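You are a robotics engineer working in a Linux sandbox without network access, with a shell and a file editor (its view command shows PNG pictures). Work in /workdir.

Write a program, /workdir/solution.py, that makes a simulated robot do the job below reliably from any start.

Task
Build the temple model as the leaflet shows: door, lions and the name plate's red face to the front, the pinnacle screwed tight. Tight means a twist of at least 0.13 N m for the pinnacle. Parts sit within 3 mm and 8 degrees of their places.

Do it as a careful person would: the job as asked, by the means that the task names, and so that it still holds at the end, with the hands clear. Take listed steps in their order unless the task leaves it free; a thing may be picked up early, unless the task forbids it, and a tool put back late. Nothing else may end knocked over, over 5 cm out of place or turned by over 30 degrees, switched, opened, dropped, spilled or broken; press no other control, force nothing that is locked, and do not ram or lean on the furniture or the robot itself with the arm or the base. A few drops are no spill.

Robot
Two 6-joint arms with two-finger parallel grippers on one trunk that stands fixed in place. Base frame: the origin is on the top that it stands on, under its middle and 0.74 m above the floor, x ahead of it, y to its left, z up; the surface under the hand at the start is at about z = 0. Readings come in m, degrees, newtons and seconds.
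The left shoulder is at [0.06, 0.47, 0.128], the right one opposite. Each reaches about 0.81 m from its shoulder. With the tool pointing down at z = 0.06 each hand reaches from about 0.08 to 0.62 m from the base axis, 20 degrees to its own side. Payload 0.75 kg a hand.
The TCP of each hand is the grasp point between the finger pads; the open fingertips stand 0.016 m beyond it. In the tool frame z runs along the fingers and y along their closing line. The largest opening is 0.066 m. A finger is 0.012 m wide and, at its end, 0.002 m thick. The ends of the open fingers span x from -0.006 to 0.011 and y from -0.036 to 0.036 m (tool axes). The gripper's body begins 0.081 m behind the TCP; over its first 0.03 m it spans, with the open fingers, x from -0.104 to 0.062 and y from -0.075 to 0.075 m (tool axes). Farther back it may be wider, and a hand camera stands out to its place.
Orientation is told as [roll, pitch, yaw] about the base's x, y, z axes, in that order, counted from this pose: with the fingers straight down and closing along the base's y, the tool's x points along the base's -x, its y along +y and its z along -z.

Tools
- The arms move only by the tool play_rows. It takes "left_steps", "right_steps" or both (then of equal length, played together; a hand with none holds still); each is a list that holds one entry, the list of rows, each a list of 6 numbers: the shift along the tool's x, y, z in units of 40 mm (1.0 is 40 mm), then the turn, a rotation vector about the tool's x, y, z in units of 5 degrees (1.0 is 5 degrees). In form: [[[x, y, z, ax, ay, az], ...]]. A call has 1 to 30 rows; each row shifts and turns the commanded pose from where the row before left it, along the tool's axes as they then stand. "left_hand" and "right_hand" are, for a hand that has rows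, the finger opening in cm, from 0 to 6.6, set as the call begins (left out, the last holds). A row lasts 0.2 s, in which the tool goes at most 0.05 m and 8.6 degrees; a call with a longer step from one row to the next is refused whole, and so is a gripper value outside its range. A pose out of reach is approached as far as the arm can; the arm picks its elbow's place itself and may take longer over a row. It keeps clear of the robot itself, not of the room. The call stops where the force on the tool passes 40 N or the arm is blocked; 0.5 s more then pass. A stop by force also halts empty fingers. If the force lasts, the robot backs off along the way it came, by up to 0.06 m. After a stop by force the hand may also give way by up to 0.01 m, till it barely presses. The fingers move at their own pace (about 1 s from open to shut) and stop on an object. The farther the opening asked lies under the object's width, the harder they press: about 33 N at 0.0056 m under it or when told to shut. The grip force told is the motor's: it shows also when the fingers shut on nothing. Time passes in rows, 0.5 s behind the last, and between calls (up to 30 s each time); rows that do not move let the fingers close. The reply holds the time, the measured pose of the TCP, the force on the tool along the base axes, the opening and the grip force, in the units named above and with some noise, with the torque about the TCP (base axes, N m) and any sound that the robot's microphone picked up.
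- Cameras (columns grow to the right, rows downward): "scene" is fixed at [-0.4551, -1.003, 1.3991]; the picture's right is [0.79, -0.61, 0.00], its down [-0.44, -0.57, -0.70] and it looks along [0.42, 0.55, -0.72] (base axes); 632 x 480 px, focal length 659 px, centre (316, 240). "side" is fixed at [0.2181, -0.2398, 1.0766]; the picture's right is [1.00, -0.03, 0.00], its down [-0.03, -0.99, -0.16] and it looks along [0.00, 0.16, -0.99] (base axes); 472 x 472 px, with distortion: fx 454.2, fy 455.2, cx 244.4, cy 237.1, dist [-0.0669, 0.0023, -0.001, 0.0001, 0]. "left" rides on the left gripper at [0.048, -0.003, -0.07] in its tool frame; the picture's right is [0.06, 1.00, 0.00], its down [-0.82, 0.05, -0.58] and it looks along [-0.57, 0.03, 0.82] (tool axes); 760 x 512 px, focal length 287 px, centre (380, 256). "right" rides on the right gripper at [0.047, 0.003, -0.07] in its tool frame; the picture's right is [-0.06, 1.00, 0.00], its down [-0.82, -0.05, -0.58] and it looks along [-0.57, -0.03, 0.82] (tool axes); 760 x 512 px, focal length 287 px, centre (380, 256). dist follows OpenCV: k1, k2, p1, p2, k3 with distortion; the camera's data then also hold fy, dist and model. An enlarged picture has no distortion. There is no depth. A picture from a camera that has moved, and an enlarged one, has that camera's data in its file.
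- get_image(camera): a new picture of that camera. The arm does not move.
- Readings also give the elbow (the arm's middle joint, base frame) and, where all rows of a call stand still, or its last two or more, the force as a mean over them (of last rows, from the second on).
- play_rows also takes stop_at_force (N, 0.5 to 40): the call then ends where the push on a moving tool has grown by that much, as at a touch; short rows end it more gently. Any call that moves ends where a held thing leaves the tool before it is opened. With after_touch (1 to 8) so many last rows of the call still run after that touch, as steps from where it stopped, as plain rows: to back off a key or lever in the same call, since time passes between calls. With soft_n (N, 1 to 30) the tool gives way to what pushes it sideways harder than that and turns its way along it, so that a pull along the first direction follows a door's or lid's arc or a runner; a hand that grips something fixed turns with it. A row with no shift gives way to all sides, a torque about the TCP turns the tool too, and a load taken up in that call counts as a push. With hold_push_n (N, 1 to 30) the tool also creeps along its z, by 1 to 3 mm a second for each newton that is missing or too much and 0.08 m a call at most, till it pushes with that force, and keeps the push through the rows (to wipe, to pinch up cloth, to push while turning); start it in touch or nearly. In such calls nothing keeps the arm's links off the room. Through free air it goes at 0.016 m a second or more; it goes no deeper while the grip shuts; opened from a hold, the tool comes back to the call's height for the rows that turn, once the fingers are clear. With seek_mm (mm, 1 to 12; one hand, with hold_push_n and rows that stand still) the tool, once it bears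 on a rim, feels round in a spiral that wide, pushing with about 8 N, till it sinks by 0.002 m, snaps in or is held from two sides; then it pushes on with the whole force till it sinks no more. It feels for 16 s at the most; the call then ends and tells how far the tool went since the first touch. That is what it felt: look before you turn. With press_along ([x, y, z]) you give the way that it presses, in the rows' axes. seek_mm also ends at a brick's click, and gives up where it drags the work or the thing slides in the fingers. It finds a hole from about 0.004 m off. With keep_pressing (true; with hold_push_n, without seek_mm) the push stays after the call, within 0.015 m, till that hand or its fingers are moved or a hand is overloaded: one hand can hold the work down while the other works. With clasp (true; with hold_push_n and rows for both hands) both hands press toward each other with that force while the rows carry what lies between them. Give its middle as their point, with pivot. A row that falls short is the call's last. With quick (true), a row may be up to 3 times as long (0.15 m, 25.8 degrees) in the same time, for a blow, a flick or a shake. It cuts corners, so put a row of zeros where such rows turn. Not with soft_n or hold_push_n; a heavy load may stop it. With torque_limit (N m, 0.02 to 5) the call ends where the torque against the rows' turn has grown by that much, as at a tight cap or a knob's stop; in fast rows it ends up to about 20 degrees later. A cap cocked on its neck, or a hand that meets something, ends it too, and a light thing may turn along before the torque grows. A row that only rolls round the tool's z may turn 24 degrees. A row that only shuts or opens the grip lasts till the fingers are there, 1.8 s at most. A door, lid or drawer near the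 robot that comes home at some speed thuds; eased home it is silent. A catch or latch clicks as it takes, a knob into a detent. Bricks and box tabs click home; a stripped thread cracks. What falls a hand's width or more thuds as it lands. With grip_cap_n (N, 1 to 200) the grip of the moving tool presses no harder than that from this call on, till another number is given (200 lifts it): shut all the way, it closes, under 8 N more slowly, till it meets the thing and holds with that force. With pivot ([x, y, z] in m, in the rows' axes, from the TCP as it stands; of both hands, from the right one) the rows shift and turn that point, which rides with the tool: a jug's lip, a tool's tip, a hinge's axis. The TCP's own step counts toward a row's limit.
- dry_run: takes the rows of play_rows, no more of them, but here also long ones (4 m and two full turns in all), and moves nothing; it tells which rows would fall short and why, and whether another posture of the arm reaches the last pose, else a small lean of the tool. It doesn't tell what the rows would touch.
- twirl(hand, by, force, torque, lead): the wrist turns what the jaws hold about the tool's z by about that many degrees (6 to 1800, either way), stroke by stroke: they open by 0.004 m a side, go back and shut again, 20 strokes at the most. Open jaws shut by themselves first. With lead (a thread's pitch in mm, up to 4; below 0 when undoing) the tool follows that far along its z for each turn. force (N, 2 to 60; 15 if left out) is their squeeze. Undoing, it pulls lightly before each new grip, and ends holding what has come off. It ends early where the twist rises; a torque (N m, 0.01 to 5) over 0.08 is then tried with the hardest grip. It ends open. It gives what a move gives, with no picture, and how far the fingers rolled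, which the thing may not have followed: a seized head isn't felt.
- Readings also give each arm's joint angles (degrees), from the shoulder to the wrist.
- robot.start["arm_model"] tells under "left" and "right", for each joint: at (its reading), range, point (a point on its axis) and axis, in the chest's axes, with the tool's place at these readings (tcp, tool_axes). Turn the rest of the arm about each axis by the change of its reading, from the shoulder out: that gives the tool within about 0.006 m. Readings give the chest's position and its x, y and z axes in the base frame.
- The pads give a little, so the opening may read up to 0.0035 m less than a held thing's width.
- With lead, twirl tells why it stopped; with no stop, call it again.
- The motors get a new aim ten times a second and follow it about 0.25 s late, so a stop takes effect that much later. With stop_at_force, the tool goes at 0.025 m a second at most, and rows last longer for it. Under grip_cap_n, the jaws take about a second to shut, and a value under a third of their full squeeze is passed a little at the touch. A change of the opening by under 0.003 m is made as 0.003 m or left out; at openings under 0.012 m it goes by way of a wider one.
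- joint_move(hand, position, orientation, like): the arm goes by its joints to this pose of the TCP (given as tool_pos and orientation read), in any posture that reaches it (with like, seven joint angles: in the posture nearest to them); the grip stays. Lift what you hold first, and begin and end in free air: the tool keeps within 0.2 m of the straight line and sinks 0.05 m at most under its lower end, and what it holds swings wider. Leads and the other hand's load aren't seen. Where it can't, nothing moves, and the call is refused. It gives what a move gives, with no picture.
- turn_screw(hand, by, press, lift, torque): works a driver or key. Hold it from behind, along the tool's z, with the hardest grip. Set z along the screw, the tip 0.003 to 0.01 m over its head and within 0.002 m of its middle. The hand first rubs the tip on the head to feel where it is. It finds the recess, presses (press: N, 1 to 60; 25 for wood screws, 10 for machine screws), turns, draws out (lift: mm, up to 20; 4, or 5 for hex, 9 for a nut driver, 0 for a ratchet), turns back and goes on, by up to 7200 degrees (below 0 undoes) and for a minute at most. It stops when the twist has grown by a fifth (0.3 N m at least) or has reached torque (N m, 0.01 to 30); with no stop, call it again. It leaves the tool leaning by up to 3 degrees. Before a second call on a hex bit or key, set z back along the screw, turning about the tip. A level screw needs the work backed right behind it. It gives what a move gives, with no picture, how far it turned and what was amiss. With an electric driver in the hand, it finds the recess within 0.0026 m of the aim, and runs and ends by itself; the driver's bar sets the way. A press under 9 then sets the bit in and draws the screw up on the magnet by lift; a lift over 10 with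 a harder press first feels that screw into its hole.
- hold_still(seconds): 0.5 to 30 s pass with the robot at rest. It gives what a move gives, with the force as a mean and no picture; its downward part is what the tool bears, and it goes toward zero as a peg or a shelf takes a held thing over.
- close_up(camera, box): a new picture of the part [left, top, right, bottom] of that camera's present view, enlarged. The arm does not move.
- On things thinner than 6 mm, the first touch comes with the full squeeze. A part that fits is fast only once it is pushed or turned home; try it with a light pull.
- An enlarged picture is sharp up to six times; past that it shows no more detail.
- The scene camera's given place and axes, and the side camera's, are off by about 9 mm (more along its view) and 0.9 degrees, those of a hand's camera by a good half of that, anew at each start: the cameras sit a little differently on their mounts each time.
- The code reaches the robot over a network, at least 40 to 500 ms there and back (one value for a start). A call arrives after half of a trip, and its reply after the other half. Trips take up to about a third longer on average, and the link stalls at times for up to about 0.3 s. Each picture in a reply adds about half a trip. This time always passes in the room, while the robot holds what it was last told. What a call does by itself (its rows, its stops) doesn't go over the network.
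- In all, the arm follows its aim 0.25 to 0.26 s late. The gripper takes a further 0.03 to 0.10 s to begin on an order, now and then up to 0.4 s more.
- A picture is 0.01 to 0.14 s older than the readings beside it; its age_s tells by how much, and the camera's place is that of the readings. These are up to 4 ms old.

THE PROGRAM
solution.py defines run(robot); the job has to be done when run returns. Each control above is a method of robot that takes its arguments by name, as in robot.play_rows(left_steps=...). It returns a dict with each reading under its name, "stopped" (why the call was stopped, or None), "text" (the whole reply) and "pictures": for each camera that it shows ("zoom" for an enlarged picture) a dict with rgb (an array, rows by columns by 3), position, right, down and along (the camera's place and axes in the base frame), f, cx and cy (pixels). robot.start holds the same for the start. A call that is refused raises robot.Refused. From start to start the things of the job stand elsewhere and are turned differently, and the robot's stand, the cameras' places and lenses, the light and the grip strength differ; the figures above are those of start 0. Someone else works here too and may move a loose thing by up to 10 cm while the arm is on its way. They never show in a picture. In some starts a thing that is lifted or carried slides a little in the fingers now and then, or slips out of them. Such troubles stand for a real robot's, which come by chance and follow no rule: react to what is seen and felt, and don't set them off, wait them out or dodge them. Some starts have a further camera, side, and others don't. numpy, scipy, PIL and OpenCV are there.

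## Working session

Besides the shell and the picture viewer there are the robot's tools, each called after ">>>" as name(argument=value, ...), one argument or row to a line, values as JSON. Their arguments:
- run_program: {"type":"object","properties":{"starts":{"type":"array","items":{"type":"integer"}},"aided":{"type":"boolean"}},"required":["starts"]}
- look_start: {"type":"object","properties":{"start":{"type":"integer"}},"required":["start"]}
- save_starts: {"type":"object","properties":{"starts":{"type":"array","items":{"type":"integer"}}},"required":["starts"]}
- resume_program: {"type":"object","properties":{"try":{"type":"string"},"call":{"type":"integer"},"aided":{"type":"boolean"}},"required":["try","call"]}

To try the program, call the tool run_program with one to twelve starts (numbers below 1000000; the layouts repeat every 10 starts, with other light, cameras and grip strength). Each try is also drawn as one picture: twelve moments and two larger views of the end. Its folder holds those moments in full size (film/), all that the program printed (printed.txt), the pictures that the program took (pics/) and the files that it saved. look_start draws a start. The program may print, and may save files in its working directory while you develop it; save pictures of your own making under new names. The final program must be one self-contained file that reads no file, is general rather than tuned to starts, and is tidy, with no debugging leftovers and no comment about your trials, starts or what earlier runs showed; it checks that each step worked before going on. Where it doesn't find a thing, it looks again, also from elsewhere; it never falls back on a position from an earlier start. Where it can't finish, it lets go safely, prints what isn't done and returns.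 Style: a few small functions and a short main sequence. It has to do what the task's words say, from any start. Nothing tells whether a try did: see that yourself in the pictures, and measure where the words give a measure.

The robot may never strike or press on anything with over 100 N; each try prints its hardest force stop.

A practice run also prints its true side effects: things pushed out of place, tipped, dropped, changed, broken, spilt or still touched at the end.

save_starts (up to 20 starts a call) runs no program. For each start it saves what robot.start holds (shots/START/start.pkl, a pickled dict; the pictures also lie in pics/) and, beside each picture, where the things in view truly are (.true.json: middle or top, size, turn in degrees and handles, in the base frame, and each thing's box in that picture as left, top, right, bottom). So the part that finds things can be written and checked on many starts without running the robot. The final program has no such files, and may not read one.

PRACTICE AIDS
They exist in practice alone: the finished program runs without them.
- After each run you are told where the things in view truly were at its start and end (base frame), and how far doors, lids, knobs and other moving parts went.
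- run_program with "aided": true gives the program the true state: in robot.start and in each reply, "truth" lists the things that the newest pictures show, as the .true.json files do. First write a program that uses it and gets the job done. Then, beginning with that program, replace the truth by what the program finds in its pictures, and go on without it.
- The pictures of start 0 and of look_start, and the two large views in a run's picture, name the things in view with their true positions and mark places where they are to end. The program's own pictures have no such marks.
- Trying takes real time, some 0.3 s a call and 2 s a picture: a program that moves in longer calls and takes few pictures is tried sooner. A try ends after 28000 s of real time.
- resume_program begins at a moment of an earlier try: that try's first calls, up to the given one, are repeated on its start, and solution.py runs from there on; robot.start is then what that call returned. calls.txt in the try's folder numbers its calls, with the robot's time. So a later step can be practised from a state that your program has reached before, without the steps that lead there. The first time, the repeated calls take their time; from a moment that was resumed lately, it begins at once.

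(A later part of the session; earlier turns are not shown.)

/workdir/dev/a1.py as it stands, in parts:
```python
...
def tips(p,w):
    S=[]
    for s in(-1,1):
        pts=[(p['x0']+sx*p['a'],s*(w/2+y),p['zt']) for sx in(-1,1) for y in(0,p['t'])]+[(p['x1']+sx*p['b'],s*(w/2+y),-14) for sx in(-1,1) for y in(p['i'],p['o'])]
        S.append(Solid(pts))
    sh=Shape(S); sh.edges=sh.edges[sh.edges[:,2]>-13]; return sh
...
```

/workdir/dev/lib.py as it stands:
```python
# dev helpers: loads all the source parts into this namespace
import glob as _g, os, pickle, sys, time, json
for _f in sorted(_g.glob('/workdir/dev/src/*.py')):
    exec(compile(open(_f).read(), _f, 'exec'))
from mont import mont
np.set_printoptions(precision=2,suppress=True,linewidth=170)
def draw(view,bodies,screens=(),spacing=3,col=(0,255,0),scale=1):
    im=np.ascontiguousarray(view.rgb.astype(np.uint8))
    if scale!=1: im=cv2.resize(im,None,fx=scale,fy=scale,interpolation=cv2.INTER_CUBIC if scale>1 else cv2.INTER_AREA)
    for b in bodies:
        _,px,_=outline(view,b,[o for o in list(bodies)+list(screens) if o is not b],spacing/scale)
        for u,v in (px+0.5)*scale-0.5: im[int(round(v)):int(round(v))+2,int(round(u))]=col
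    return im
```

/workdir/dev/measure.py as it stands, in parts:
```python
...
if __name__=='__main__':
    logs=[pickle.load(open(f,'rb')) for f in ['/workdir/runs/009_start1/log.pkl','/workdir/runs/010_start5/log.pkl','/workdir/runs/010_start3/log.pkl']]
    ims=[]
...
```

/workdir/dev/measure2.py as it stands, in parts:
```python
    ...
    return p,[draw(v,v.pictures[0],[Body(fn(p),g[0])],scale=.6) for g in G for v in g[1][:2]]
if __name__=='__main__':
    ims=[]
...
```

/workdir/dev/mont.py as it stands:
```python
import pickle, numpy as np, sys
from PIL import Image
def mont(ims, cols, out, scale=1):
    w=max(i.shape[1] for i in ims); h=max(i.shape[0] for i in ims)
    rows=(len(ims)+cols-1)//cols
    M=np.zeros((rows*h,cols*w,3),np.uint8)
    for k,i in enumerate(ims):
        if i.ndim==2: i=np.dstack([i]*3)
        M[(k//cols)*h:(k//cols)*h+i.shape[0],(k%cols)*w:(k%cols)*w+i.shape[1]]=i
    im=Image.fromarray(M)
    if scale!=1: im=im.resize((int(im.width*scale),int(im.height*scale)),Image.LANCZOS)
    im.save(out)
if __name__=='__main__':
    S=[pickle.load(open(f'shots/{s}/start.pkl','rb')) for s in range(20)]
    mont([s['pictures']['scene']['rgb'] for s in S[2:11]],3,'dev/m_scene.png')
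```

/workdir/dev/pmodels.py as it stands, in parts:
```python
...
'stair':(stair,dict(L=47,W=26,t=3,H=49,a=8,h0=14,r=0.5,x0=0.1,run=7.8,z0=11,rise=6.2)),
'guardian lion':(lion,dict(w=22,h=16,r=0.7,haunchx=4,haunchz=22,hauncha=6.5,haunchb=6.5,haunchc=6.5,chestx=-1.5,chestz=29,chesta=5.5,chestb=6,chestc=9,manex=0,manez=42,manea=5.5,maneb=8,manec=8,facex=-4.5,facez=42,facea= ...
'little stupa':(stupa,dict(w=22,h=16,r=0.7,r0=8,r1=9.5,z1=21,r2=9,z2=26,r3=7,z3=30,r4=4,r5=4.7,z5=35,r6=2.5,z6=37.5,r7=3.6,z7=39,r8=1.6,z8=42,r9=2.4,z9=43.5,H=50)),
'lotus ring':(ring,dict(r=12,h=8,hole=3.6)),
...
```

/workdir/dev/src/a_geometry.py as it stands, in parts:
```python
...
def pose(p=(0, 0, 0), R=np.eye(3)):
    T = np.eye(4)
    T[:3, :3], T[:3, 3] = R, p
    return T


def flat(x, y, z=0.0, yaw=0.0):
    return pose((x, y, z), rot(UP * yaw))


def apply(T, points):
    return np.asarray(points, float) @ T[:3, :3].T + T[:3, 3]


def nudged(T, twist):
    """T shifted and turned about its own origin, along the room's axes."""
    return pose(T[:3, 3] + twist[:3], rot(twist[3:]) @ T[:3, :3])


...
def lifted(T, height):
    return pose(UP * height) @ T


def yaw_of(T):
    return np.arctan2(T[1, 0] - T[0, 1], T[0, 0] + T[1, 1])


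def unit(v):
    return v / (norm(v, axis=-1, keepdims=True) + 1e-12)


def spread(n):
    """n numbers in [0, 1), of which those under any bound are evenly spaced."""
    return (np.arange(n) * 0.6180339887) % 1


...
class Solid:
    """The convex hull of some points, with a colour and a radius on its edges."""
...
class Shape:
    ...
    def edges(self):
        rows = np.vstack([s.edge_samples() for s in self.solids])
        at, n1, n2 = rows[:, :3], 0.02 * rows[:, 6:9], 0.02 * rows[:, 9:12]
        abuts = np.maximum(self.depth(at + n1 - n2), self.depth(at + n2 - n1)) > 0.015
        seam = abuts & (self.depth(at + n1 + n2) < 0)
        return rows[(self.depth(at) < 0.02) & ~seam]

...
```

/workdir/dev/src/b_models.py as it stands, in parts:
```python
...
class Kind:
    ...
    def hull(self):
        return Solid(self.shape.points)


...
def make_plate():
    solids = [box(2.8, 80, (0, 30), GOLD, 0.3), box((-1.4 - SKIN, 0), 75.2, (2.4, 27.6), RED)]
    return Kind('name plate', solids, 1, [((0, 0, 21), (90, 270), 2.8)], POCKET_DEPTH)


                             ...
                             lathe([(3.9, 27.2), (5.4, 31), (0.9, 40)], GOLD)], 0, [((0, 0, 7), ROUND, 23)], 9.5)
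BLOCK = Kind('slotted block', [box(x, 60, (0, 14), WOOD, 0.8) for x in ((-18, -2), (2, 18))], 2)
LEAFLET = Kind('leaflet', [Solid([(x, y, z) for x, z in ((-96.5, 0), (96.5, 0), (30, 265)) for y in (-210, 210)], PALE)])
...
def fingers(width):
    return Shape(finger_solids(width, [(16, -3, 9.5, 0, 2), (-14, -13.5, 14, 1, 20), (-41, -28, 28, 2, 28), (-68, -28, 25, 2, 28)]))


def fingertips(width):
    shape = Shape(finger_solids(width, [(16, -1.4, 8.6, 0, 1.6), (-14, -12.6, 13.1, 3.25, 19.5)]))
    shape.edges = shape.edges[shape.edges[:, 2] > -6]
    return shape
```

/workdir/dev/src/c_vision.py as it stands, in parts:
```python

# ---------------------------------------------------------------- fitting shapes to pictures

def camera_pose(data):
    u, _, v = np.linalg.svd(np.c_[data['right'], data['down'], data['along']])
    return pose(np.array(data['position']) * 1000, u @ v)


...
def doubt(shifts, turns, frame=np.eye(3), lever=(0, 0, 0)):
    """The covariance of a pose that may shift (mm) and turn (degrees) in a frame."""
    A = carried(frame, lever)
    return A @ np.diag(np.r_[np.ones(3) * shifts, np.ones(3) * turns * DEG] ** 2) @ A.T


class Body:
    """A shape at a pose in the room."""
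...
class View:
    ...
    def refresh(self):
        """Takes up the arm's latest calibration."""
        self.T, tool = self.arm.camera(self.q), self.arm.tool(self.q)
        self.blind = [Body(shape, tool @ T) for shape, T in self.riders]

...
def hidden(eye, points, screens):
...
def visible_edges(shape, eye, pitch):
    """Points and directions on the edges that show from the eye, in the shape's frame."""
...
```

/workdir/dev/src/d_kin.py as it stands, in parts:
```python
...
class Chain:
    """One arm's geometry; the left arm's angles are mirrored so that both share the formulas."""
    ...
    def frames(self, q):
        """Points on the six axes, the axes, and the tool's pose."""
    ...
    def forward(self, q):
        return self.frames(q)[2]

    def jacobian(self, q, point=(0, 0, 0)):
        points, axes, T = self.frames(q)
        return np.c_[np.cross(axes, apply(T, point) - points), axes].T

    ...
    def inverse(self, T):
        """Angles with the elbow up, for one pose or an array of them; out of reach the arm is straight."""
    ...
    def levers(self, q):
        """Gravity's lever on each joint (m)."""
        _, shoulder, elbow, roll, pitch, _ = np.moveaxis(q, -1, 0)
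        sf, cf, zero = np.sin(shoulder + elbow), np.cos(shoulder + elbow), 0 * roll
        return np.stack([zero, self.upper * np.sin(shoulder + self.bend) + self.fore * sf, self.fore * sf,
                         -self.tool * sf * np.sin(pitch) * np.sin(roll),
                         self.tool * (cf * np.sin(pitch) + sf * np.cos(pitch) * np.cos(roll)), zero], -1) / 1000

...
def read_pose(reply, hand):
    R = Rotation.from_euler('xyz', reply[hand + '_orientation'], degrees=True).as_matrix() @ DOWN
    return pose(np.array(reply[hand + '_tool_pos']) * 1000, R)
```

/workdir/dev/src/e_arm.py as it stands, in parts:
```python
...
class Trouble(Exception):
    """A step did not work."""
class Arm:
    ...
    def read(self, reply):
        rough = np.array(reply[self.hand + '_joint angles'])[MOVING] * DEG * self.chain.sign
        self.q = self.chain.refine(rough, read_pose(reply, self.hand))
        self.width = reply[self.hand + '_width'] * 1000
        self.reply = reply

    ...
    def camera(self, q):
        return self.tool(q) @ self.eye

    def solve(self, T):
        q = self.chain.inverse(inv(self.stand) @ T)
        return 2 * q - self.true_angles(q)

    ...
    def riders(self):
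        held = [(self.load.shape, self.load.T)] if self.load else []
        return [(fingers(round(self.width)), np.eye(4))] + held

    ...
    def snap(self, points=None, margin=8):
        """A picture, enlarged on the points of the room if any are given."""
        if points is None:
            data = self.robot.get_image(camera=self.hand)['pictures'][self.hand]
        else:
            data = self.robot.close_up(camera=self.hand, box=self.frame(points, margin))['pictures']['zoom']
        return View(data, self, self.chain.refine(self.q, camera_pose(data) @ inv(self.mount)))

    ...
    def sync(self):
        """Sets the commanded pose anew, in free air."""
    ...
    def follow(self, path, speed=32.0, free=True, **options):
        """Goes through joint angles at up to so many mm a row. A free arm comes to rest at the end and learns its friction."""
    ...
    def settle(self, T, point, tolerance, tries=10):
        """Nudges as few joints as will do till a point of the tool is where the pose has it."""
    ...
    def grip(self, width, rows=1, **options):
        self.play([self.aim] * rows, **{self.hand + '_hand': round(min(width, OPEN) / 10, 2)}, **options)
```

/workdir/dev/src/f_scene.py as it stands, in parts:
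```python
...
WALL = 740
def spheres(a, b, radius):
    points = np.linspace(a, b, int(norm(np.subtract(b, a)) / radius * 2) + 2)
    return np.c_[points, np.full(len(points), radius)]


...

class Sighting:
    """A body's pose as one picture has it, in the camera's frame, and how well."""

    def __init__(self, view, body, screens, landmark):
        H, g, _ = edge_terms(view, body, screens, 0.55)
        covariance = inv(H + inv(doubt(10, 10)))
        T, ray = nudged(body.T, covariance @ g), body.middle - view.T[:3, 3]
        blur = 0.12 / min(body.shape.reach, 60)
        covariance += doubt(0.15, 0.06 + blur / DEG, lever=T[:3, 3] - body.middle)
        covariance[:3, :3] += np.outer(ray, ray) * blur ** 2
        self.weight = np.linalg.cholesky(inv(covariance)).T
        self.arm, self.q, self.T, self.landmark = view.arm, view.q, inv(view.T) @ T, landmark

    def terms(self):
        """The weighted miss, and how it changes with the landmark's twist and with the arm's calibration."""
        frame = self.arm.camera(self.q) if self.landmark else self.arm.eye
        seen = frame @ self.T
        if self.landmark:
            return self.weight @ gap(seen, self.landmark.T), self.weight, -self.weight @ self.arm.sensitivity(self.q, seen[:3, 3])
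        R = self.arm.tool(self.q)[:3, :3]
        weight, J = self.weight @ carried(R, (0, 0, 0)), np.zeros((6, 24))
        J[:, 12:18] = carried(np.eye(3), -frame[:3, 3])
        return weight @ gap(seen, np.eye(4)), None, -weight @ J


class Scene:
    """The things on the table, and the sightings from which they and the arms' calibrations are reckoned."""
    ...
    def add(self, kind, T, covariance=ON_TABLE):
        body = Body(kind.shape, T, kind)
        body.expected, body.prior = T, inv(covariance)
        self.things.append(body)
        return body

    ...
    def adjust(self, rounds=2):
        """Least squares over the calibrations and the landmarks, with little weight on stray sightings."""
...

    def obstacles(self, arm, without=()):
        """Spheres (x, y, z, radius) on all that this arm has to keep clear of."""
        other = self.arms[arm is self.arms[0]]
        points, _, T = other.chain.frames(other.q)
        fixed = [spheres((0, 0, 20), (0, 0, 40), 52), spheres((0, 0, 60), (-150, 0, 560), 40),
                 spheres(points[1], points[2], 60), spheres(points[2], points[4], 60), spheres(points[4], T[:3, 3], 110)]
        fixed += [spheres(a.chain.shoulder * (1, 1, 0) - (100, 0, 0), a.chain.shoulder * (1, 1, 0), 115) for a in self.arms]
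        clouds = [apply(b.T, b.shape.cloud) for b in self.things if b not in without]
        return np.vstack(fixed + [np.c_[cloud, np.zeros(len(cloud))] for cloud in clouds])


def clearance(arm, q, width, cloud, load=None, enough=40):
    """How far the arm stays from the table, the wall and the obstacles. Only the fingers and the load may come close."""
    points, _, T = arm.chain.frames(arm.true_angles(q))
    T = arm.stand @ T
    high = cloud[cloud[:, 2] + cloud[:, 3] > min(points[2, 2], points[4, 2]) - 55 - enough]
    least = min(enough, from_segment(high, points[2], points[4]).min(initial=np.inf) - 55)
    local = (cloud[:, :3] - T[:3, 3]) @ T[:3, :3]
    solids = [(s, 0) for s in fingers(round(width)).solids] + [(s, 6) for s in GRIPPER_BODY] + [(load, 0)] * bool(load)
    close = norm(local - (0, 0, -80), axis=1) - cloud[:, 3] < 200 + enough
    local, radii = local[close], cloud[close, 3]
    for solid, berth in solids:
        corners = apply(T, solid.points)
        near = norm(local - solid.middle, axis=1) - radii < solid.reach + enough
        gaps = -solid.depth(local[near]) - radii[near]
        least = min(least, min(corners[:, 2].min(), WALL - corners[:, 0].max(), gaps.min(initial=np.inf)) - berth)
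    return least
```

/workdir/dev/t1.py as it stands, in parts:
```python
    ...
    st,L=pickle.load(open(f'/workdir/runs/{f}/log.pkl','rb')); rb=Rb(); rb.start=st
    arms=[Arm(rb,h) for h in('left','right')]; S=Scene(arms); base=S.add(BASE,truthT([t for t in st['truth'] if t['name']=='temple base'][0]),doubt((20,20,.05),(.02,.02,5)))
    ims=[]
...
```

```bash
cd /workdir/dev
cat > src/g_plan.py <<'EOF'


# ---------------------------------------------------------------- planning

RANDOM = np.random.default_rng(0)
SIGHT = rot([0, -12 * DEG, 0])
BACK_OFF = pose((0, 0, -1))


@functools.lru_cache(None)
def grasps_of(kind):
    """Tool poses in the part's frame, the part's width at each, and the lean of each."""
    rows = []
    for point, angles, width in kind.grips:
        for angle, lean in itertools.product(angles, np.array([0, 8, -8, 16, -16, 25, -25, 35, -35, 44, -44, 50, -50, 58, -58]) * DEG):
            R = rot(UP * angle * DEG) @ DOWN @ rot([0, lean, 0])
            rows.append((pose(point + UP * 2.5 * abs(np.sin(2 * lean)) - R @ PADS, R), width))
    return np.array([T for T, _ in rows]), np.array([width for _, width in rows])


def backed(T, distance):
    return T @ pose((0, 0, -distance))


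def standoff(kind):
    """How far the hand backs off from a grasp to be clear of the part."""
    return kind.shape.size[2] - kind.grips[0][0][2] + 28


def held_solid(kind, T):
    return Solid(apply(T, kind.hull.points))


class Moves:
    """The cost of holding a part at each of some poses, for each arm and grasp; the room is consulted on demand."""

    def __init__(self, scene, body, poses, rise):
        self.scene, self.body, self.poses, self.rise = scene, body, np.array(poses), rise
        self.grasps, self.widths = grasps_of(body.kind)
        tools = self.poses[:, None] @ self.grasps
        lean = np.arccos(np.clip(-tools[..., 2, 2], -1, 1)) / DEG
        self.cost = np.array([self.strain(arm, tools) for arm in scene.arms]) + np.where(lean < 62, (lean / 30) ** 2, np.inf)
        self.known = np.isinf(self.cost)
        self.clouds = [scene.obstacles(arm, [body], alone=True) for arm in scene.arms]

    def stations(self, arm, tools):
        return [arm.solve(T) for T in (tools, lifted(tools, self.rise), backed(tools, standoff(self.body.kind)))]

    def strain(self, arm, tools):
        at, above, near = self.stations(arm, tools)
        leap = np.maximum(np.abs(above - at), np.abs(near - at)).max(-1) > 40 * DEG
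        return np.where(leap, np.inf, arm.chain.strain(at) + (arm.chain.strain(above) + arm.chain.strain(near)) / 4)

    def confirm(self, a, p, g):
        """Adds the cost of coming near other things; True if that was known before."""
        if self.known[a, p, g]:
            return True
        arm, cloud, width, kind = self.scene.arms[a], self.clouds[a], self.widths[g], self.body.kind
        at, above, near = self.stations(arm, self.poses[p] @ self.grasps[g])
        own = apply(self.poses[p], kind.shape.cloud)
        tight = clearance(arm, at, width + 10, np.vstack([cloud, np.c_[own, np.zeros(len(own))]]))
        around = min(clearance(arm, q, width + 12, cloud[cloud[:, 2] > self.poses[p][2, 3] + 8], floor=False) for q in (at, above, near))
        self.cost[a, p, g] += np.inf if min(tight, around) < 0.5 else max(0, 8 - around) / 4
        self.known[a, p, g] = True
        return False


def free_spots(scene, body, around, radius):
    """Places on the table with room for the part and for the fingers."""
    grid = np.mgrid[-radius:radius + 1:35, -radius:radius + 1:35].reshape(2, -1).T + around[:2]
    grid = grid[(grid[:, 0] > 70) & (grid[:, 0] < 600) & (np.abs(grid[:, 1]) < 520)]
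    cloud = np.vstack([scene.obstacles(arm, [body], alone=True)[::3] for arm in scene.arms])
    cloud = cloud[cloud[:, 2] - cloud[:, 3] < 120]
    room = np.array([(norm(cloud[:, :2] - spot, axis=1) - cloud[:, 3]).min() for spot in grid])
    return grid[room > norm(body.shape.size[:2]) / 2 + 22]


def plan_move(scene, body, goals, rise, stopovers=()):
    """The arm, the grasp and the pose of the next move: to a goal, or to a stopover from which a goal is in reach."""
    here, there = Moves(scene, body, [body.T], 25), Moves(scene, body, goals, rise)
    via = Moves(scene, body, stopovers, 25) if len(stopovers) else None
    while True:
        last = there.cost.min(1)
        total, legs = here.cost[:, 0] + last, []
        if via:
            onward = via.cost + last[:, None]
            detour = via.cost + onward.min((0, 2))[:, None] + 4
            total = here.cost[:, 0] + np.minimum(last, detour.min(1))
        a, g = np.unravel_index(total.argmin(), total.shape)
        if np.isinf(total[a, g]):
            return None
        b, h = a, g
        if via and detour[a, :, g].min() < last[a, g]:
            spot = detour[a, :, g].argmin()
            b, h = np.unravel_index(onward[:, spot].argmin(), total.shape)
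            legs = [(via, a, spot, g), (via, b, spot, h)]
        legs += [(there, b, there.cost[b, :, h].argmin(), h), (here, a, 0, g)]
        if all(moves.confirm(*index) for moves, *index in legs):
            return scene.arms[a], g, legs[0][0].poses[legs[0][2]], legs[0][0] is there


def hoisted(arm, q, height, pull):
    """The posture with the tool at least this high, drawn toward the shoulder as far as that takes."""
    T = arm.tool(q)
    inward = unit((arm.chain.shoulder - T[:3, 3]) * (1, 1, 0))
    T = lifted(T, max(0, height - T[2, 3]))
    options = arm.solve(np.array([pose(inward * d) @ T for d in range(pull, pull + 200, 15)]))
    easy = (arm.chain.strain(options) < 2.5) & (np.abs(options - q).max(1) < 90 * DEG)
    return options[easy.argmax()] if easy.any() else q - (0, (height - arm.tool(q)[2, 3] > 0) * 12 * DEG, 0, 0, 0, 0)


def plan_route(scene, arm, goal):
    """Postures that lead to the goal over and around all things, or None."""
    cloud, load = scene.obstacles(arm), arm.load and held_solid(arm.load.kind, arm.load.T)
    ends = [(arm.tool(q)[:3, 3], clearance(arm, q, arm.width, cloud, load)) for q in (arm.q, goal)]

    def is_free(q):
        at = arm.tool(q)[:3, 3]
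        need = min(25, *[room - 3 + 0.15 * norm(at - end) for end, room in ends])
        return clearance(arm, q, arm.width, cloud, load, need) >= need

    hangs = 16 if load is None else max(16, load.points[:, 2].max())
    for height, pull in sorted(itertools.product(range(100, 341, 40), (0, 70, 140)), key=sum):
        path = [arm.q, hoisted(arm, arm.q, height + hangs, pull), hoisted(arm, goal, height + hangs, pull), goal]
        trial = [q for a, b in zip(path, path[1:]) for q in np.linspace(a, b, int(norm((b - a) * (5, 5, 4, 2, 2, 1)) * 5) + 2)[1:]]
        if all(is_free(trial[k]) for k in spread(len(trial)).argsort()[::-1]):
            return path[1:]
    return None


def viewpoints(arm, target, distance, lowest=35, count=600):
    """Postures in which the camera has the target before it, clear of the fingers, and where the camera then is."""
    angles = RANDOM.uniform((-180, 90 + lowest, -180), (180, 178, 180), (count, 3))
    R = Rotation.from_euler('ZYZ', angles, degrees=True).as_matrix()
    eyes = target - R[:, :, 2] * RANDOM.uniform(distance, 1.4 * distance, (count, 1))
    T = np.tile(np.eye(4), (count, 1, 1))
    T[:, :3, :3] = R @ SIGHT.T
    T[:, :3, 3] = eyes - T[:, :3, :3] @ arm.eye[:3, 3]
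    q = arm.solve(T)
    usable = (arm.chain.strain(q) < 3) & (T[:, 2, 2] < -0.3)
    return q[usable], eyes[usable]
EOF
python3 - <<'EOF'
s=open('/workdir/dev/src/g_plan.py').read()
s=s.replace("BACK_OFF = pose((0, 0, -1))\n","")
open('/workdir/dev/src/g_plan.py','w').write(s)
s=open('/workdir/dev/src/f_scene.py').read()
a=s.index("    def obstacles("); b=s.index("def clearance(")
s=s[:a]+'''    def other(self, arm):
        return self.arms[arm is self.arms[0]]

    def obstacles(self, arm, without=(), alone=False):
        """Spheres (x, y, z, radius) on all that this arm has to keep clear of; alone, the other arm is taken to be away."""
        fixed = [spheres((0, 0, 20), (0, 0, 40), 52), spheres((0, 0, 60), (-150, 0, 560), 40)]
        fixed += [spheres(a.chain.shoulder * (1, 1, 0) - (100, 0, 0), a.chain.shoulder * (1, 1, 0), 115) for a in self.arms]
        if not alone:
            points, _, T = self.other(arm).chain.frames(self.other(arm).q)
            fixed += [spheres(points[1], points[2], 60), spheres(points[2], points[4], 60),
                      spheres(points[4], apply(T, (0, 0, -90)), 112)]
        clouds = [apply(b.T, b.shape.cloud) for b in self.things if b not in without]
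        return np.vstack(fixed + [np.c_[cloud, np.zeros(len(cloud))] for cloud in clouds])


'''+s[b:]
s=s.replace("load=None, enough=40):","load=None, enough=40, floor=True):")
s=s.replace("min(corners[:, 2].min(), WALL","min(corners[:, 2].min() if floor else np.inf, WALL")
open('/workdir/dev/src/f_scene.py','w').write(s)
EOF
cat > src/i_work.py <<'EOF'


# ---------------------------------------------------------------- moving about and looking

PARKED = {'left': pose((300, 540, 260), DOWN), 'right': pose((300, -540, 260), DOWN)}


def go(scene, arm, goal, alone=True):
    """Takes the arm to a posture; the other arm first gets out of the way."""
    if alone:
        park(scene, scene.other(arm))
    for _ in range(3):
        if not arm.synced:
            arm.sync()
        path = plan_route(scene, arm, goal)
        if path is None:
            raise Trouble('no free way for the %s arm' % arm.hand)
        if arm.follow(path):
            return
    raise Trouble('the %s arm was stopped: %s' % (arm.hand, arm.reply['stopped']))


def park(scene, arm):
    if norm(gap(PARKED[arm.hand], arm.tool())[:3]) > 80:
        go(scene, arm, arm.solve(PARKED[arm.hand]), alone=False)


def visible_share(scene, arm, q, body):
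    eye, tool = arm.camera(q)[:3, 3], arm.tool(q)
    points = apply(body.T, visible_edges(body.shape, apply(inv(body.T), eye), body.shape.reach / 6)[0])
    screens = [b for b in scene.things if b is not body] + [Body(shape, tool @ T) for shape, T in arm.riders()]
    return 1 - hidden(eye, points, screens).mean()


def face(scene, arm, body, distance, liking=None, lowest=35, alone=True):
    """Takes the arm where its camera sees the body well; liking gives each posture and eye a further cost."""
    q, eyes = viewpoints(arm, body.middle, distance, lowest)
    cost = arm.chain.strain(q) / 2 + norm((q - arm.q) * (1.5, 1.5, 1.5, 1, 1, 0.7), axis=1) + (liking(q, eyes) if liking else 0)
    cloud = scene.obstacles(arm, alone=alone)
    for k in cost.argsort()[:60]:
        if clearance(arm, q[k], arm.width, cloud) > 35 and visible_share(scene, arm, q[k], body) > 0.65:
            go(scene, arm, q[k], alone)
            return True
    return False


def sight(scene, view, body, covariance, reach=2.5, least=0.5):
    """Fits a thing in a picture; where it matches, the scene learns from it."""
    screens, seen = [b for b in scene.things if b is not body], Body(body.shape, body.T)
    if fit([view], seen, screens, covariance, reach) < least:
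        return False
    scene.sightings.append(Sighting(view, seen, screens, body))
    scene.adjust()
    view.refresh()
    return True


def see_fingers(scene, arm):
    """Finds the camera's place on the hand from where the fingertips show."""
    view = arm.snap(apply(arm.tool(), fingertips(arm.width).edges[:, :3]), 10)
    view.blind, tips = [], Body(fingertips(arm.width), arm.tool(view.q))
    if fit([view], tips, [], doubt(5, 0.4, lever=tips.T[:3, 3] - view.T[:3, 3]), 8) < 0.55:
        return False
    scene.sightings.append(Sighting(view, tips, [], None))
    scene.adjust()
    return True


# ---------------------------------------------------------------- taking and setting down

ROUGH = np.array([1.3, 1.3, 1.5, 2 * DEG, 2 * DEG, 2.5 * DEG])
FINE = np.array([0.4, 0.4, 2.0, 1.3 * DEG, 1.3 * DEG, 1 * DEG])


def held_pose(arm):
    return arm.tool() @ arm.load.T


def look_at_load(scene, arm, covariance, reach=2.5):
    """Measures how the part sits in the fingers; returns how well it matched."""
    view = arm.snap(apply(held_pose(arm), arm.load.shape.points), 6)
    tool = arm.tool(view.q)
    view.blind, seen = view.blind[:1], Body(arm.load.shape, tool @ arm.load.T)
    match = fit([view], seen, [], covariance, reach)
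    if match > 0.4:
        arm.load.T = inv(tool) @ seen.T
    return match


def in_fingers(arm, slide, swing):
    tool = arm.tool()
    return doubt((slide, 0.5, slide), (0.7, swing, 0.7), tool[:3, :3], held_pose(arm)[:3, 3] - apply(tool, PADS))


def take(scene, arm, body, grasp, width):
    go(scene, arm, arm.solve(backed(body.T @ grasp, standoff(body.kind) + 20)))
    if not sight(scene, arm.snap(apply(body.T, body.shape.points), 12), body, doubt((3, 3, 0.7), (0.5, 0.5, 5))):
        raise Trouble('the %s is not where it was' % body.kind.name)
    T = body.T @ grasp
    opening = {arm.hand + '_hand': min(width + 16, OPEN) / 10}
    arm.follow(arm.line(backed(T, 8)), 14, **opening)
    arm.settle(backed(T, 8), PADS, 1.5 * ROUGH)
    arm.follow(arm.line(T), 6)
    arm.settle(T, PADS, ROUGH)
    arm.grip(0)
    if abs(arm.width + 1.5 - width) > 3.5:
        raise Trouble('the fingers missed the %s' % body.kind.name)
    scene.things.remove(body)
    arm.load = Body(body.shape, inv(arm.tool()) @ body.T, body.kind)
    look_at_load(scene, arm, doubt((1.5, 1.5, 0.15), (0.7, 0.7, 2)))
    arm.follow(arm.line(lifted(arm.tool(), 28)), 12)


def lower_by_shoulder(arm, T, height):
    """The posture from which the shoulder alone brings the tool down to the pose by that much, and that turn."""
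    q = arm.solve(T)
    turn = np.eye(6)[1] * height / -arm.chain.jacobian(q, arm.load.T[:3, 3])[2, 1]
    return q - turn, turn


def enter(arm, rim):
    """One try at getting the part into its place from just above; returns where it came to rest, from the rim."""
    hover, turn = lower_by_shoulder(arm, rim @ inv(arm.load.T), 3.5)
    arm.follow(arm.line(arm.tool(hover)), 10)
    arm.settle(arm.tool(hover), arm.load.T[:3, 3], FINE)
    above = held_pose(arm)[2, 3] - rim[2, 3]
    arm.follow([arm.q + turn * (above + 5) / 3.5], 10, free=False)
    return gap(held_pose(arm), rim)


def let_go(scene, arm):
    kind, T = arm.load.kind, held_pose(arm)
    arm.grip(arm.width + 11)
    arm.load = None
    arm.follow(arm.line(backed(arm.tool(), standoff(kind))), 12)
    return T
EOF
cat > harness.py <<'EOF'
# dev harness: logging, overlays, checkpoints.  exec'd after lib
LOGF=open('log.txt','w'); N=[0]; T0=time.time(); NOW=[0]; PIC=[0]; U6=np.array([1,1,1,DEG,DEG,DEG])
def log(*a):
    print(f'[{N[0]} t={NOW[0]:.0f} r={time.time()-T0:.0f}]',*a,file=LOGF,flush=True)
class Counted:
    def __init__(s,r): s._r=r; s.start=r.start; s.Refused=r.Refused; s.truth={}
    def __getattr__(s,n):
        if n.startswith('_'): raise AttributeError(n)
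        def call(**k):
            N[0]+=1
            try: r=getattr(s._r,n)(**k)
            except s.Refused as e: log('REFUSED',n,e); raise
            NOW[0]=r.get('t',NOW[0])
            if r.get('stopped'): log('STOPPED',n,r['stopped'])
            if 'truth' in r: s.truth=r['truth']
            t=r.get('text','')
            for line in t.split('\n'):
                if any(w in line.lower() for w in('sound','heard','thud','click','crack')): log('TEXT',line)
            if n=='twirl' or k.get('seek_mm'): log('TEXT',t)
            return r
        return call
def wrap(owner,name,after):
    f=getattr(owner,name) if isinstance(owner,type) else owner[name]
    def g(*a,**k):
        n=N[0]; r=f(*a,**k); after(r,N[0]-n,*a,**k); return r
    setattr(owner,name,g) if isinstance(owner,type) else owner.__setitem__(name,g)
_fit=fit; KEEP=[]
def fit(views,body,screens,cov,reach=2.5):
    T=body.T; m=_fit(views,body,screens,cov,reach)
    if len(views)==1 and SAVE[0]:
        PIC[0]+=1; name=next((k.name for k in KINDS if k.shape is body.shape),'tips').replace(' ','_')
        log(f'  fit {PIC[0]} {name} {views[0].arm.hand} m={m:.2f}',gap(body.T,T)/U6)
        cv2.imwrite(f'fit_{PIC[0]:03d}_{name}.jpg',draw(views[0],[body],screens,4)[...,::-1],[1,85])
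    return m
SAVE=[True]; KINDS=[BASE,STAIR,LION,STUPA,PLATE,*TOWER,BLOCK,LEAFLET]
wrap(Arm,'settle',lambda r,n,a,T,p,tol,**k:log('  settle',r,n,gap(T@pose(p),a.tool()@pose(p))/U6))
wrap(Arm,'grip',lambda r,n,a,w,*x,**k:log('  grip',round(w,1),'->',a.width,a.reply[a.hand+'_grasp_force']))
wrap(globals(),'enter',lambda r,n,a,*x,**k:log(' enter',r/U6,'F',a.reply[a.hand+'_wrist_force']))
wrap(globals(),'go',lambda r,n,s,a,q,*x,**k:log('  go',a.hand,n,a.tool()[:3,3].round(),'err',(a.q-q)/DEG))
class Pk(pickle.Pickler):
    def persistent_id(s,o):
        if isinstance(o,Counted): return ('robot',0)
        for i,k in enumerate(KINDS):
            if o is k: return ('kind',i)
            if o is k.shape: return ('shape',i)
    def reducer_override(s,o):
        if isinstance(o,type) and globals().get(o.__name__) is o and o.__module__ in(__name__,'builtins','lib'): return (eval,('__import__("builtins").DEVNS["%s"]'%o.__name__,))
        return NotImplemented
import builtins; builtins.DEVNS=globals()
def checkpoint(obj,tag=''):
    with open(f'ck_{N[0]}.pkl','wb') as f: Pk(f).dump(obj)
    log('CHECKPOINT',N[0],tag)
def restore(path,robot):
    class Up(pickle.Unpickler):
        def persistent_load(s,p): return robot if p[0]=='robot' else KINDS[p[1]] if p[0]=='kind' else KINDS[p[1]].shape
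    N[0]=int(path.split('_')[-1][:-4]); return Up(open(path,'rb')).load()
NAMES={'temple base':BASE,'stair':STAIR,'guardian lion':LION,'little stupa':STUPA,'name plate':PLATE,'slotted block':BLOCK,'leaflet':LEAFLET,**{k.name:k for k in TOWER}}
def truthT(t):
    k=NAMES[t['name']]
    return flat(t['centre'][0]*1000,t['centre'][1]*1000,5*(k is PLATE),(t['yaw']+90)*DEG)
EOF
cat > ../solution.py <<'EOF'
import sys
sys.path.insert(0,'/workdir/dev')
exec(open('/workdir/dev/lib.py').read()); exec(open('/workdir/dev/harness.py').read())
def setup(robot):
    arms=[Arm(robot,h) for h in('left','right')]; S=Scene(arms); th=robot.start['truth']
    for t in th:
        if t['name'] in NAMES and t['name']!='leaflet' and t['tilt']<20: S.add(NAMES[t['name']],truthT(t),doubt((1.5,1.5,.05),(.02,.02,.5 if t['name']=='temple base' else 3)))
    base=[b for b in S.things if b.kind is BASE][0]; S.add(LEAFLET,flat(625,base.T[1,3]-78))
    log([b.kind.name for b in S.things])
    for a in arms[::-1]:
        done=[]
        for n in range(7):
            face(S,a,base,200,lambda q,e:-3*np.minimum(1.2,np.min([norm((q-d)[:,3:]*(1.5,1.5,1),axis=1) for d in done+[a.q]],axis=0)))
            done.append(a.q); v=a.snap(apply(base.T,base.shape.points),25)
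            if n==0: see_fingers(S,a); v.refresh()
            best=(0,None)
            if n<2:
                SAVE[0]=False
                for dx in np.mgrid[-24:25:12,-24:25:12].reshape(2,-1).T:
                    b=Body(base.shape,nudged(v.T,np.r_[0,0,0,v.T[:3,:2]@dx/250])@inv(v.T)@base.T); m=fit([v],b,[],doubt(10,3),6)
                    if m>best[0]: best=(m,b)
                SAVE[0]=True; b=best[1]; m=fit([v],b,[],doubt(10,3))
                if m>.6: S.sightings.append(Sighting(v,b,[],base)); S.adjust(3)
            else: sight(S,v,base,doubt(3,1),4,.55)
        log(a.hand,a.errors[:6]/DEG,a.errors[12:18]/U6)
    return S,base
def put(S,base,kind,seat):
    for _ in range(3):
        body=min([b for b in S.things if b.kind is kind and not hasattr(b,'done')],key=lambda b:b.T[1,3]*-np.sign(seat[1,3]))
        goals=[base.T@seat@flat(0,0,0,k*2*np.pi/(kind.turns or 12)) for k in range(kind.turns or 12)]
        spots=[flat(*p,0,y*DEG) for p in free_spots(S,body,np.array([250,0]),210) for y in range(0,360//(kind.turns or 360),30)]
        t=time.time(); arm,g,goal,final=plan_move(S,body,goals,kind.goes_in+22,spots); G,W=grasps_of(kind)
        log('PLAN',kind.name,arm.hand,'lean',np.arccos(-G[g][2,2])/DEG,goal[:3,3],final,round(time.time()-t,1))
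        rel=inv(base.T)@goal
        take(S,arm,body,G[g],W[g])
        go(S,arm,arm.solve(lifted(goal,(kind.goes_in if final else 0)+22)@inv(arm.load.T)))
        look_at_load(S,arm,in_fingers(arm,.5,1))
        if not final:
            arm.follow(arm.line(lifted(goal,-2.5)@inv(arm.load.T)),8,free=False); log(' down',gap(held_pose(arm),goal)/U6)
            T=let_go(S,arm); S.add(kind,flat(*T[:2,3],0,yaw_of(T))); continue
        sight(S,arm.snap(),base,doubt(1,.3),1.5); goal=base.T@rel
        for k in range(6):
            e=enter(arm,lifted(goal,kind.goes_in))
            if e[2]<-2: break
        arm.follow(arm.line(lifted(goal,-4)@inv(arm.load.T)),5,free=False); log(' down',gap(held_pose(arm),goal)/U6,arm.reply[arm.hand+'_wrist_force'])
        look_at_load(S,arm,in_fingers(arm,1,2))
        T=let_go(S,arm); b=S.add(kind,T,doubt(2,2)); b.done=True
        sight(S,arm.snap(apply(b.T,b.shape.points),12),b,doubt(2,2)); log('PLACED',kind.name,gap(b.T,base.T@rel)/U6)
        return
def run(robot):
    robot=Counted(robot)
    try:
        S,base=setup(robot); checkpoint((S,base))
        for kind,seat in FRONT_ROW[:3]: put(S,base,kind,seat); checkpoint((S,base))
    except Exception:
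        import traceback; log(traceback.format_exc())
EOF
cat > fake.py <<'EOF'
# kinematic stand-in for the robot, to catch plain bugs
import sys,pickle,os,numpy as np
os.makedirs('/tmp/fk',exist_ok=True); os.chdir('/tmp/fk')
ns={'__name__':'solution'}; exec(open('/workdir/solution.py').read(),ns); globals().update({k:v for k,v in ns.items() if k!='__name__'})
st=pickle.load(open('/workdir/runs/010_start3/log.pkl','rb'))[0]
class R:
    class Refused(Exception): pass
    def __init__(s): s.start=st; s.T={h:read_pose(st,h) for h in('left','right')}; s.K={h:Chain(st,h) for h in s.T}; s.w={h:.066 for h in s.T}; s.t=0; s.M={h:inv(s.T[h])@camera_pose(st['pictures'][h]) for h in s.T}
    def rep(s):
        r=dict(t=s.t,stopped=None,text='')
        for h,T in s.T.items():
            K=s.K[h]; q=K.inverse(T); q=q-SAG*K.levers(q); T=K.forward(q)
            r.update({h+'_tool_pos':T[:3,3]/1000,h+'_orientation':Rotation.from_matrix(T[:3,:3]@DOWN).as_euler('xyz',degrees=True),h+'_joint angles':np.insert(q*K.sign/DEG,2,0),h+'_width':s.w[h],h+'_grasp_force':0,h+'_wrist_force':[0,0,0]})
        return r
    def joint_move(s,hand,position,orientation,like): s.T[hand]=read_pose({'a_tool_pos':position,'a_orientation':orientation},'a'); return s.rep()
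    def play_rows(s,**k):
        for h in s.T:
            if h+'_hand' in k: s.w[h]=k[h+'_hand']/100 or WIDTH[0]/1000
            for r in k.get(h+'_steps',[[]])[0]:
                r=np.array(r); assert norm(r[:3])<1.25 and norm(r[3:])<1.72; s.T[h]=s.T[h]@pose(r[:3]*40,rot(r[3:]*5*DEG)); s.t+=.2
        s.t+=.7; return s.rep()
    def get_image(s,camera,key=None):
        C=read_pose(s.rep(),camera)@s.M[camera]; return dict(pictures={key or camera:{**st['pictures'][camera],'position':C[:3,3]/1000,'right':C[:3,0],'down':C[:3,1],'along':C[:3,2]}})
    def close_up(s,camera,box): return s.get_image(camera,'zoom')
WIDTH=[22]; ns['_fit']=lambda *a:.9
ns['Sighting']=lambda *a:None; Scene.adjust=lambda *a:None; ns['checkpoint']=lambda *a:None
_t=ns['take']
def tk(S,a,b,g,w): WIDTH[0]=w; return _t(S,a,b,g,w)
ns['take']=tk
run(R()); print(open('log.txt').read())
EOF
export OMP_NUM_THREADS=1 OPENBLAS_NUM_THREADS=1; time python3 fake.py | grep -v "fit " | cut -c1-200 | tail -70
```

```text
[0 t=0 r=0] ['stair', 'lion', 'lion', 'stupa', 'stupa', 'name plate', 'ground storey', 'large roof', 'middle storey', 'middle roof', 'top storey', 'small roof', 'lotus ring', 'pinnacle', 'base', 'slot
[2 t=5 r=0]   go left 2 [300. 540. 260.] err [-0.   -0.01 -0.    0.    0.    0.  ]
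[4 t=8 r=1]   go right 4 [ 344. -189.  185.] err [-0.   -0.01  0.   -0.    0.01 -0.  ]
[7 t=11 r=1]   go right 1 [ 344. -174.  157.] err [ 0.   -0.01  0.   -0.    0.01  0.  ]
[9 t=15 r=1]   go right 1 [ 322. -167.  172.] err [-0.   -0.01  0.    0.    0.01 -0.  ]
[11 t=17 r=1]   go right 1 [ 410. -245.  158.] err [-0. -0.  0. -0.  0. -0.]
[13 t=20 r=1]   go right 1 [ 380. -267.  130.] err [-0.  0.  0. -0.  0. -0.]
[15 t=23 r=1]   go right 1 [ 306. -233.  140.] err [-0.  0.  0. -0.  0. -0.]
[17 t=27 r=1]   go right 1 [ 280. -229.  137.] err [-0.  0.  0.  0.  0. -0.]
[18 t=27 r=1] right [0. 0. 0. 0. 0. 0.] [0. 0. 0. 0. 0. 0.]
[19 t=30 r=1]   go right 1 [ 300. -540.  260.] err [-0.   -0.01 -0.    0.    0.   -0.  ]
[20 t=36 r=1]   go left 2 [322.  -5. 174.] err [ 0.   -0.01  0.    0.    0.    0.  ]
[23 t=40 r=1]   go left 1 [305. -29. 151.] err [-0. -0.  0.  0.  0.  0.]
[25 t=42 r=1]   go left 1 [287. -67. 162.] err [-0.   -0.01  0.   -0.    0.    0.  ]
[27 t=45 r=1]   go left 1 [282. -72. 180.] err [-0.   -0.01 -0.   -0.    0.    0.  ]
[29 t=49 r=1]   go left 1 [289. -73. 167.] err [-0.   -0.01  0.   -0.    0.    0.  ]
[31 t=52 r=2]   go left 1 [328. -64. 147.] err [-0. -0.  0.  0.  0.  0.]
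[33 t=55 r=2]   go left 1 [269. -53. 166.] err [ 0. -0.  0. -0.  0.  0.]
[34 t=55 r=2] left [0. 0. 0. 0. 0. 0.] [0. 0. 0. 0. 0. 0.]
[34 t=55 r=2] PLAN stair right lean 7.999999999999981 [ 297.8 -150.    11.2] True 0.2
[35 t=61 r=2]   go left 1 [300. 540. 260.] err [-0. -0. -0. -0.  0. -0.]
[37 t=69 r=2]   go right 3 [124. -62. 108.] err [ 0. -0.  0.  0.  0.  0.]
[39 t=72 r=2]   settle True 0 [ 0.01  0.03  0.02  0.01 -0.    0.  ]
[40 t=73 r=2]   settle True 0 [ 0.01  0.03  0.02  0.01 -0.    0.  ]
[41 t=74 r=2]   grip 0 -> 26.0 0
[44 t=80 r=2]   go right 1 [ 303. -150.  113.] err [-0. -0.  0.  0.  0.  0.]
[47 t=82 r=2]   settle True 0 [ 0.01  0.01  0.    0.   -0.    0.  ]
[48 t=83 r=2]  enter [-1.22 -1.8  -9.41 -1.12  0.76 -0.  ] F [0, 0, 0]
[49 t=85 r=2]  down [-1.22 -2.46 -9.72 -0.67  0.36 -0.08] [0, 0, 0]
[51 t=86 r=2]   grip 37.0 -> 37.00000000000001 0
[53 t=88 r=2] PLACED stair [-1.22 -2.46 -9.72 -0.67  0.36 -0.08]
[53 t=88 r=3] PLAN lion left lean 15.999999999999993 [ 263.5 -111.    11.2] True 0.3
[55 t=96 r=3]   go right 2 [ 300. -540.  260.] err [-0. -0. -0.  0. -0. -0.]
[57 t=104 r=3]   go left 4 [244. 179. 108.] err [0. 0. 0. 0. 0. 0.]
[59 t=106 r=3]   settle True 0 [ 0.02 -0.03  0.04 -0.01 -0.    0.  ]
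[60 t=108 r=3]   settle True 0 [ 0.02 -0.03  0.03 -0.01 -0.    0.  ]
[61 t=109 r=3]   grip 0 -> 22.0 0
[64 t=116 r=3]   go left 1 [ 263. -111.   65.] err [ 0. -0. -0. -0.  0.  0.]
[67 t=118 r=3]   settle True 0 [ 0.   -0.   -0.02 -0.   -0.    0.  ]
[68 t=119 r=3]  enter [ -1.     2.59 -14.46   1.26   0.49  -0.  ] F [0, 0, 0]
[69 t=121 r=3]  down [ 0.21 -0.98  3.85 -0.7  -0.26 -0.13] [0, 0, 0]
[71 t=122 r=3]   grip 33.0 -> 33.0 0
[73 t=124 r=3] PLACED lion [ 0.21 -0.98  3.85 -0.7  -0.26 -0.13]
[73 t=124 r=4] PLAN lion right lean 7.999999999999981 [ 263.5 -189.    11.2] True 0.5
[74 t=131 r=4]   go left 1 [300. 540. 260.] err [-0. -0. -0. -0. -0. -0.]
[75 t=137 r=4]   go right 2 [157.  10. 109.] err [ 0. -0. -0. -0.  0.  0.]
[77 t=139 r=4]   settle True 0 [ 0.    0.02  0.02  0.   -0.   -0.  ]
[78 t=141 r=4]   settle True 0 [ 0.    0.02  0.02  0.   -0.   -0.  ]
[79 t=142 r=4]   grip 0 -> 22.0 0
[82 t=149 r=4]   go right 1 [ 263. -194.   64.] err [-0.  0.  0. -0. -0. -0.]
[85 t=151 r=4]   settle True 0 [ 0.01  0.01  0.03  0.   -0.   -0.  ]
[86 t=153 r=4]  enter [-1.73 -2.12 -8.27 -1.06  0.87  0.  ] F [0, 0, 0]
[87 t=154 r=4]  down [-0.52 -0.11 -1.99  0.36 -0.2   0.05] [0, 0, 0]
[89 t=155 r=4]   grip 33.0 -> 33.0 0
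[91 t=157 r=4] PLACED lion [-0.52 -0.11 -1.99  0.36 -0.2   0.05]

real	0m4.574s
user	0m4.356s
sys	0m0.188s
```

>>> run_program(
  starts=[3],
  aided=true,
)

```text
start 3: the program ran to its end; ended at 119 s after 60 calls; force stops 0; side effects: none; picture: runs/011_start3/film.png
truly, at the start (base frame, m): stair middle [0.126, -0.061, 0.025], turned -69.0 degrees; guardian lion middle [0.142, 0.003, 0.025], turned 26.0 degrees; guardian lion middle [0.221, 0.185, 0.025], turned 166.0 degrees; little stupa middle [0.534, 0.113, 0.025], turned -129.0 degrees; little stupa middle [0.504, 0.243, 0.025], turned -139.0 degrees; name plate middle [0.596, -0.007, 0.02], turned -77.0 degrees; ground storey middle [0.337, 0.035, 0.041], turned -95.0 degrees; large roof middle [0.28, -0.368, 0.015], turned -88.0 degrees; middle storey middle [0.237, 0.099, 0.03], turned -99.0 degrees; middle roof middle [0.442, -0.349, 0.013], turned -150.0 degrees; top storey middle [0.404, 0.085, 0.032], turned 112.0 degrees; small roof middle [0.462, -0.542, 0.013], turned -161.0 degrees; lotus ring middle [0.198, -0.461, 0.004], turned 92.0 degrees; pinnacle middle [0.126, -0.342, 0.02], turned -92.0 degrees; temple base middle [0.328, -0.15, 0.033], turned -90.0 degrees; slotted block middle [0.596, -0.007, 0.007], turned -77.0 degrees
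truly, at the end (base frame, m): stair middle [0.299, -0.15, 0.037], turned -90.0 degrees; guardian lion middle [0.142, 0.003, 0.025], turned 26.0 degrees; guardian lion middle [0.221, 0.185, 0.025], turned 166.0 degrees; little stupa middle [0.534, 0.113, 0.025], turned -129.0 degrees; little stupa middle [0.504, 0.243, 0.025], turned -139.0 degrees; name plate middle [0.596, -0.007, 0.02], turned -77.0 degrees; ground storey middle [0.337, 0.035, 0.041], turned -95.0 degrees; large roof middle [0.28, -0.368, 0.015], turned -88.0 degrees; middle storey middle [0.237, 0.099, 0.03], turned -99.0 degrees; middle roof middle [0.442, -0.349, 0.013], turned -150.0 degrees; top storey middle [0.404, 0.085, 0.032], turned 112.0 degrees; small roof middle [0.462, -0.542, 0.013], turned -161.0 degrees; lotus ring middle [0.198, -0.461, 0.004], turned 92.0 degrees; pinnacle middle [0.126, -0.342, 0.02], turned -92.0 degrees; temple base middle [0.328, -0.15, 0.033], turned -90.0 degrees; slotted block middle [0.596, -0.007, 0.007], turned -77.0 degrees
```

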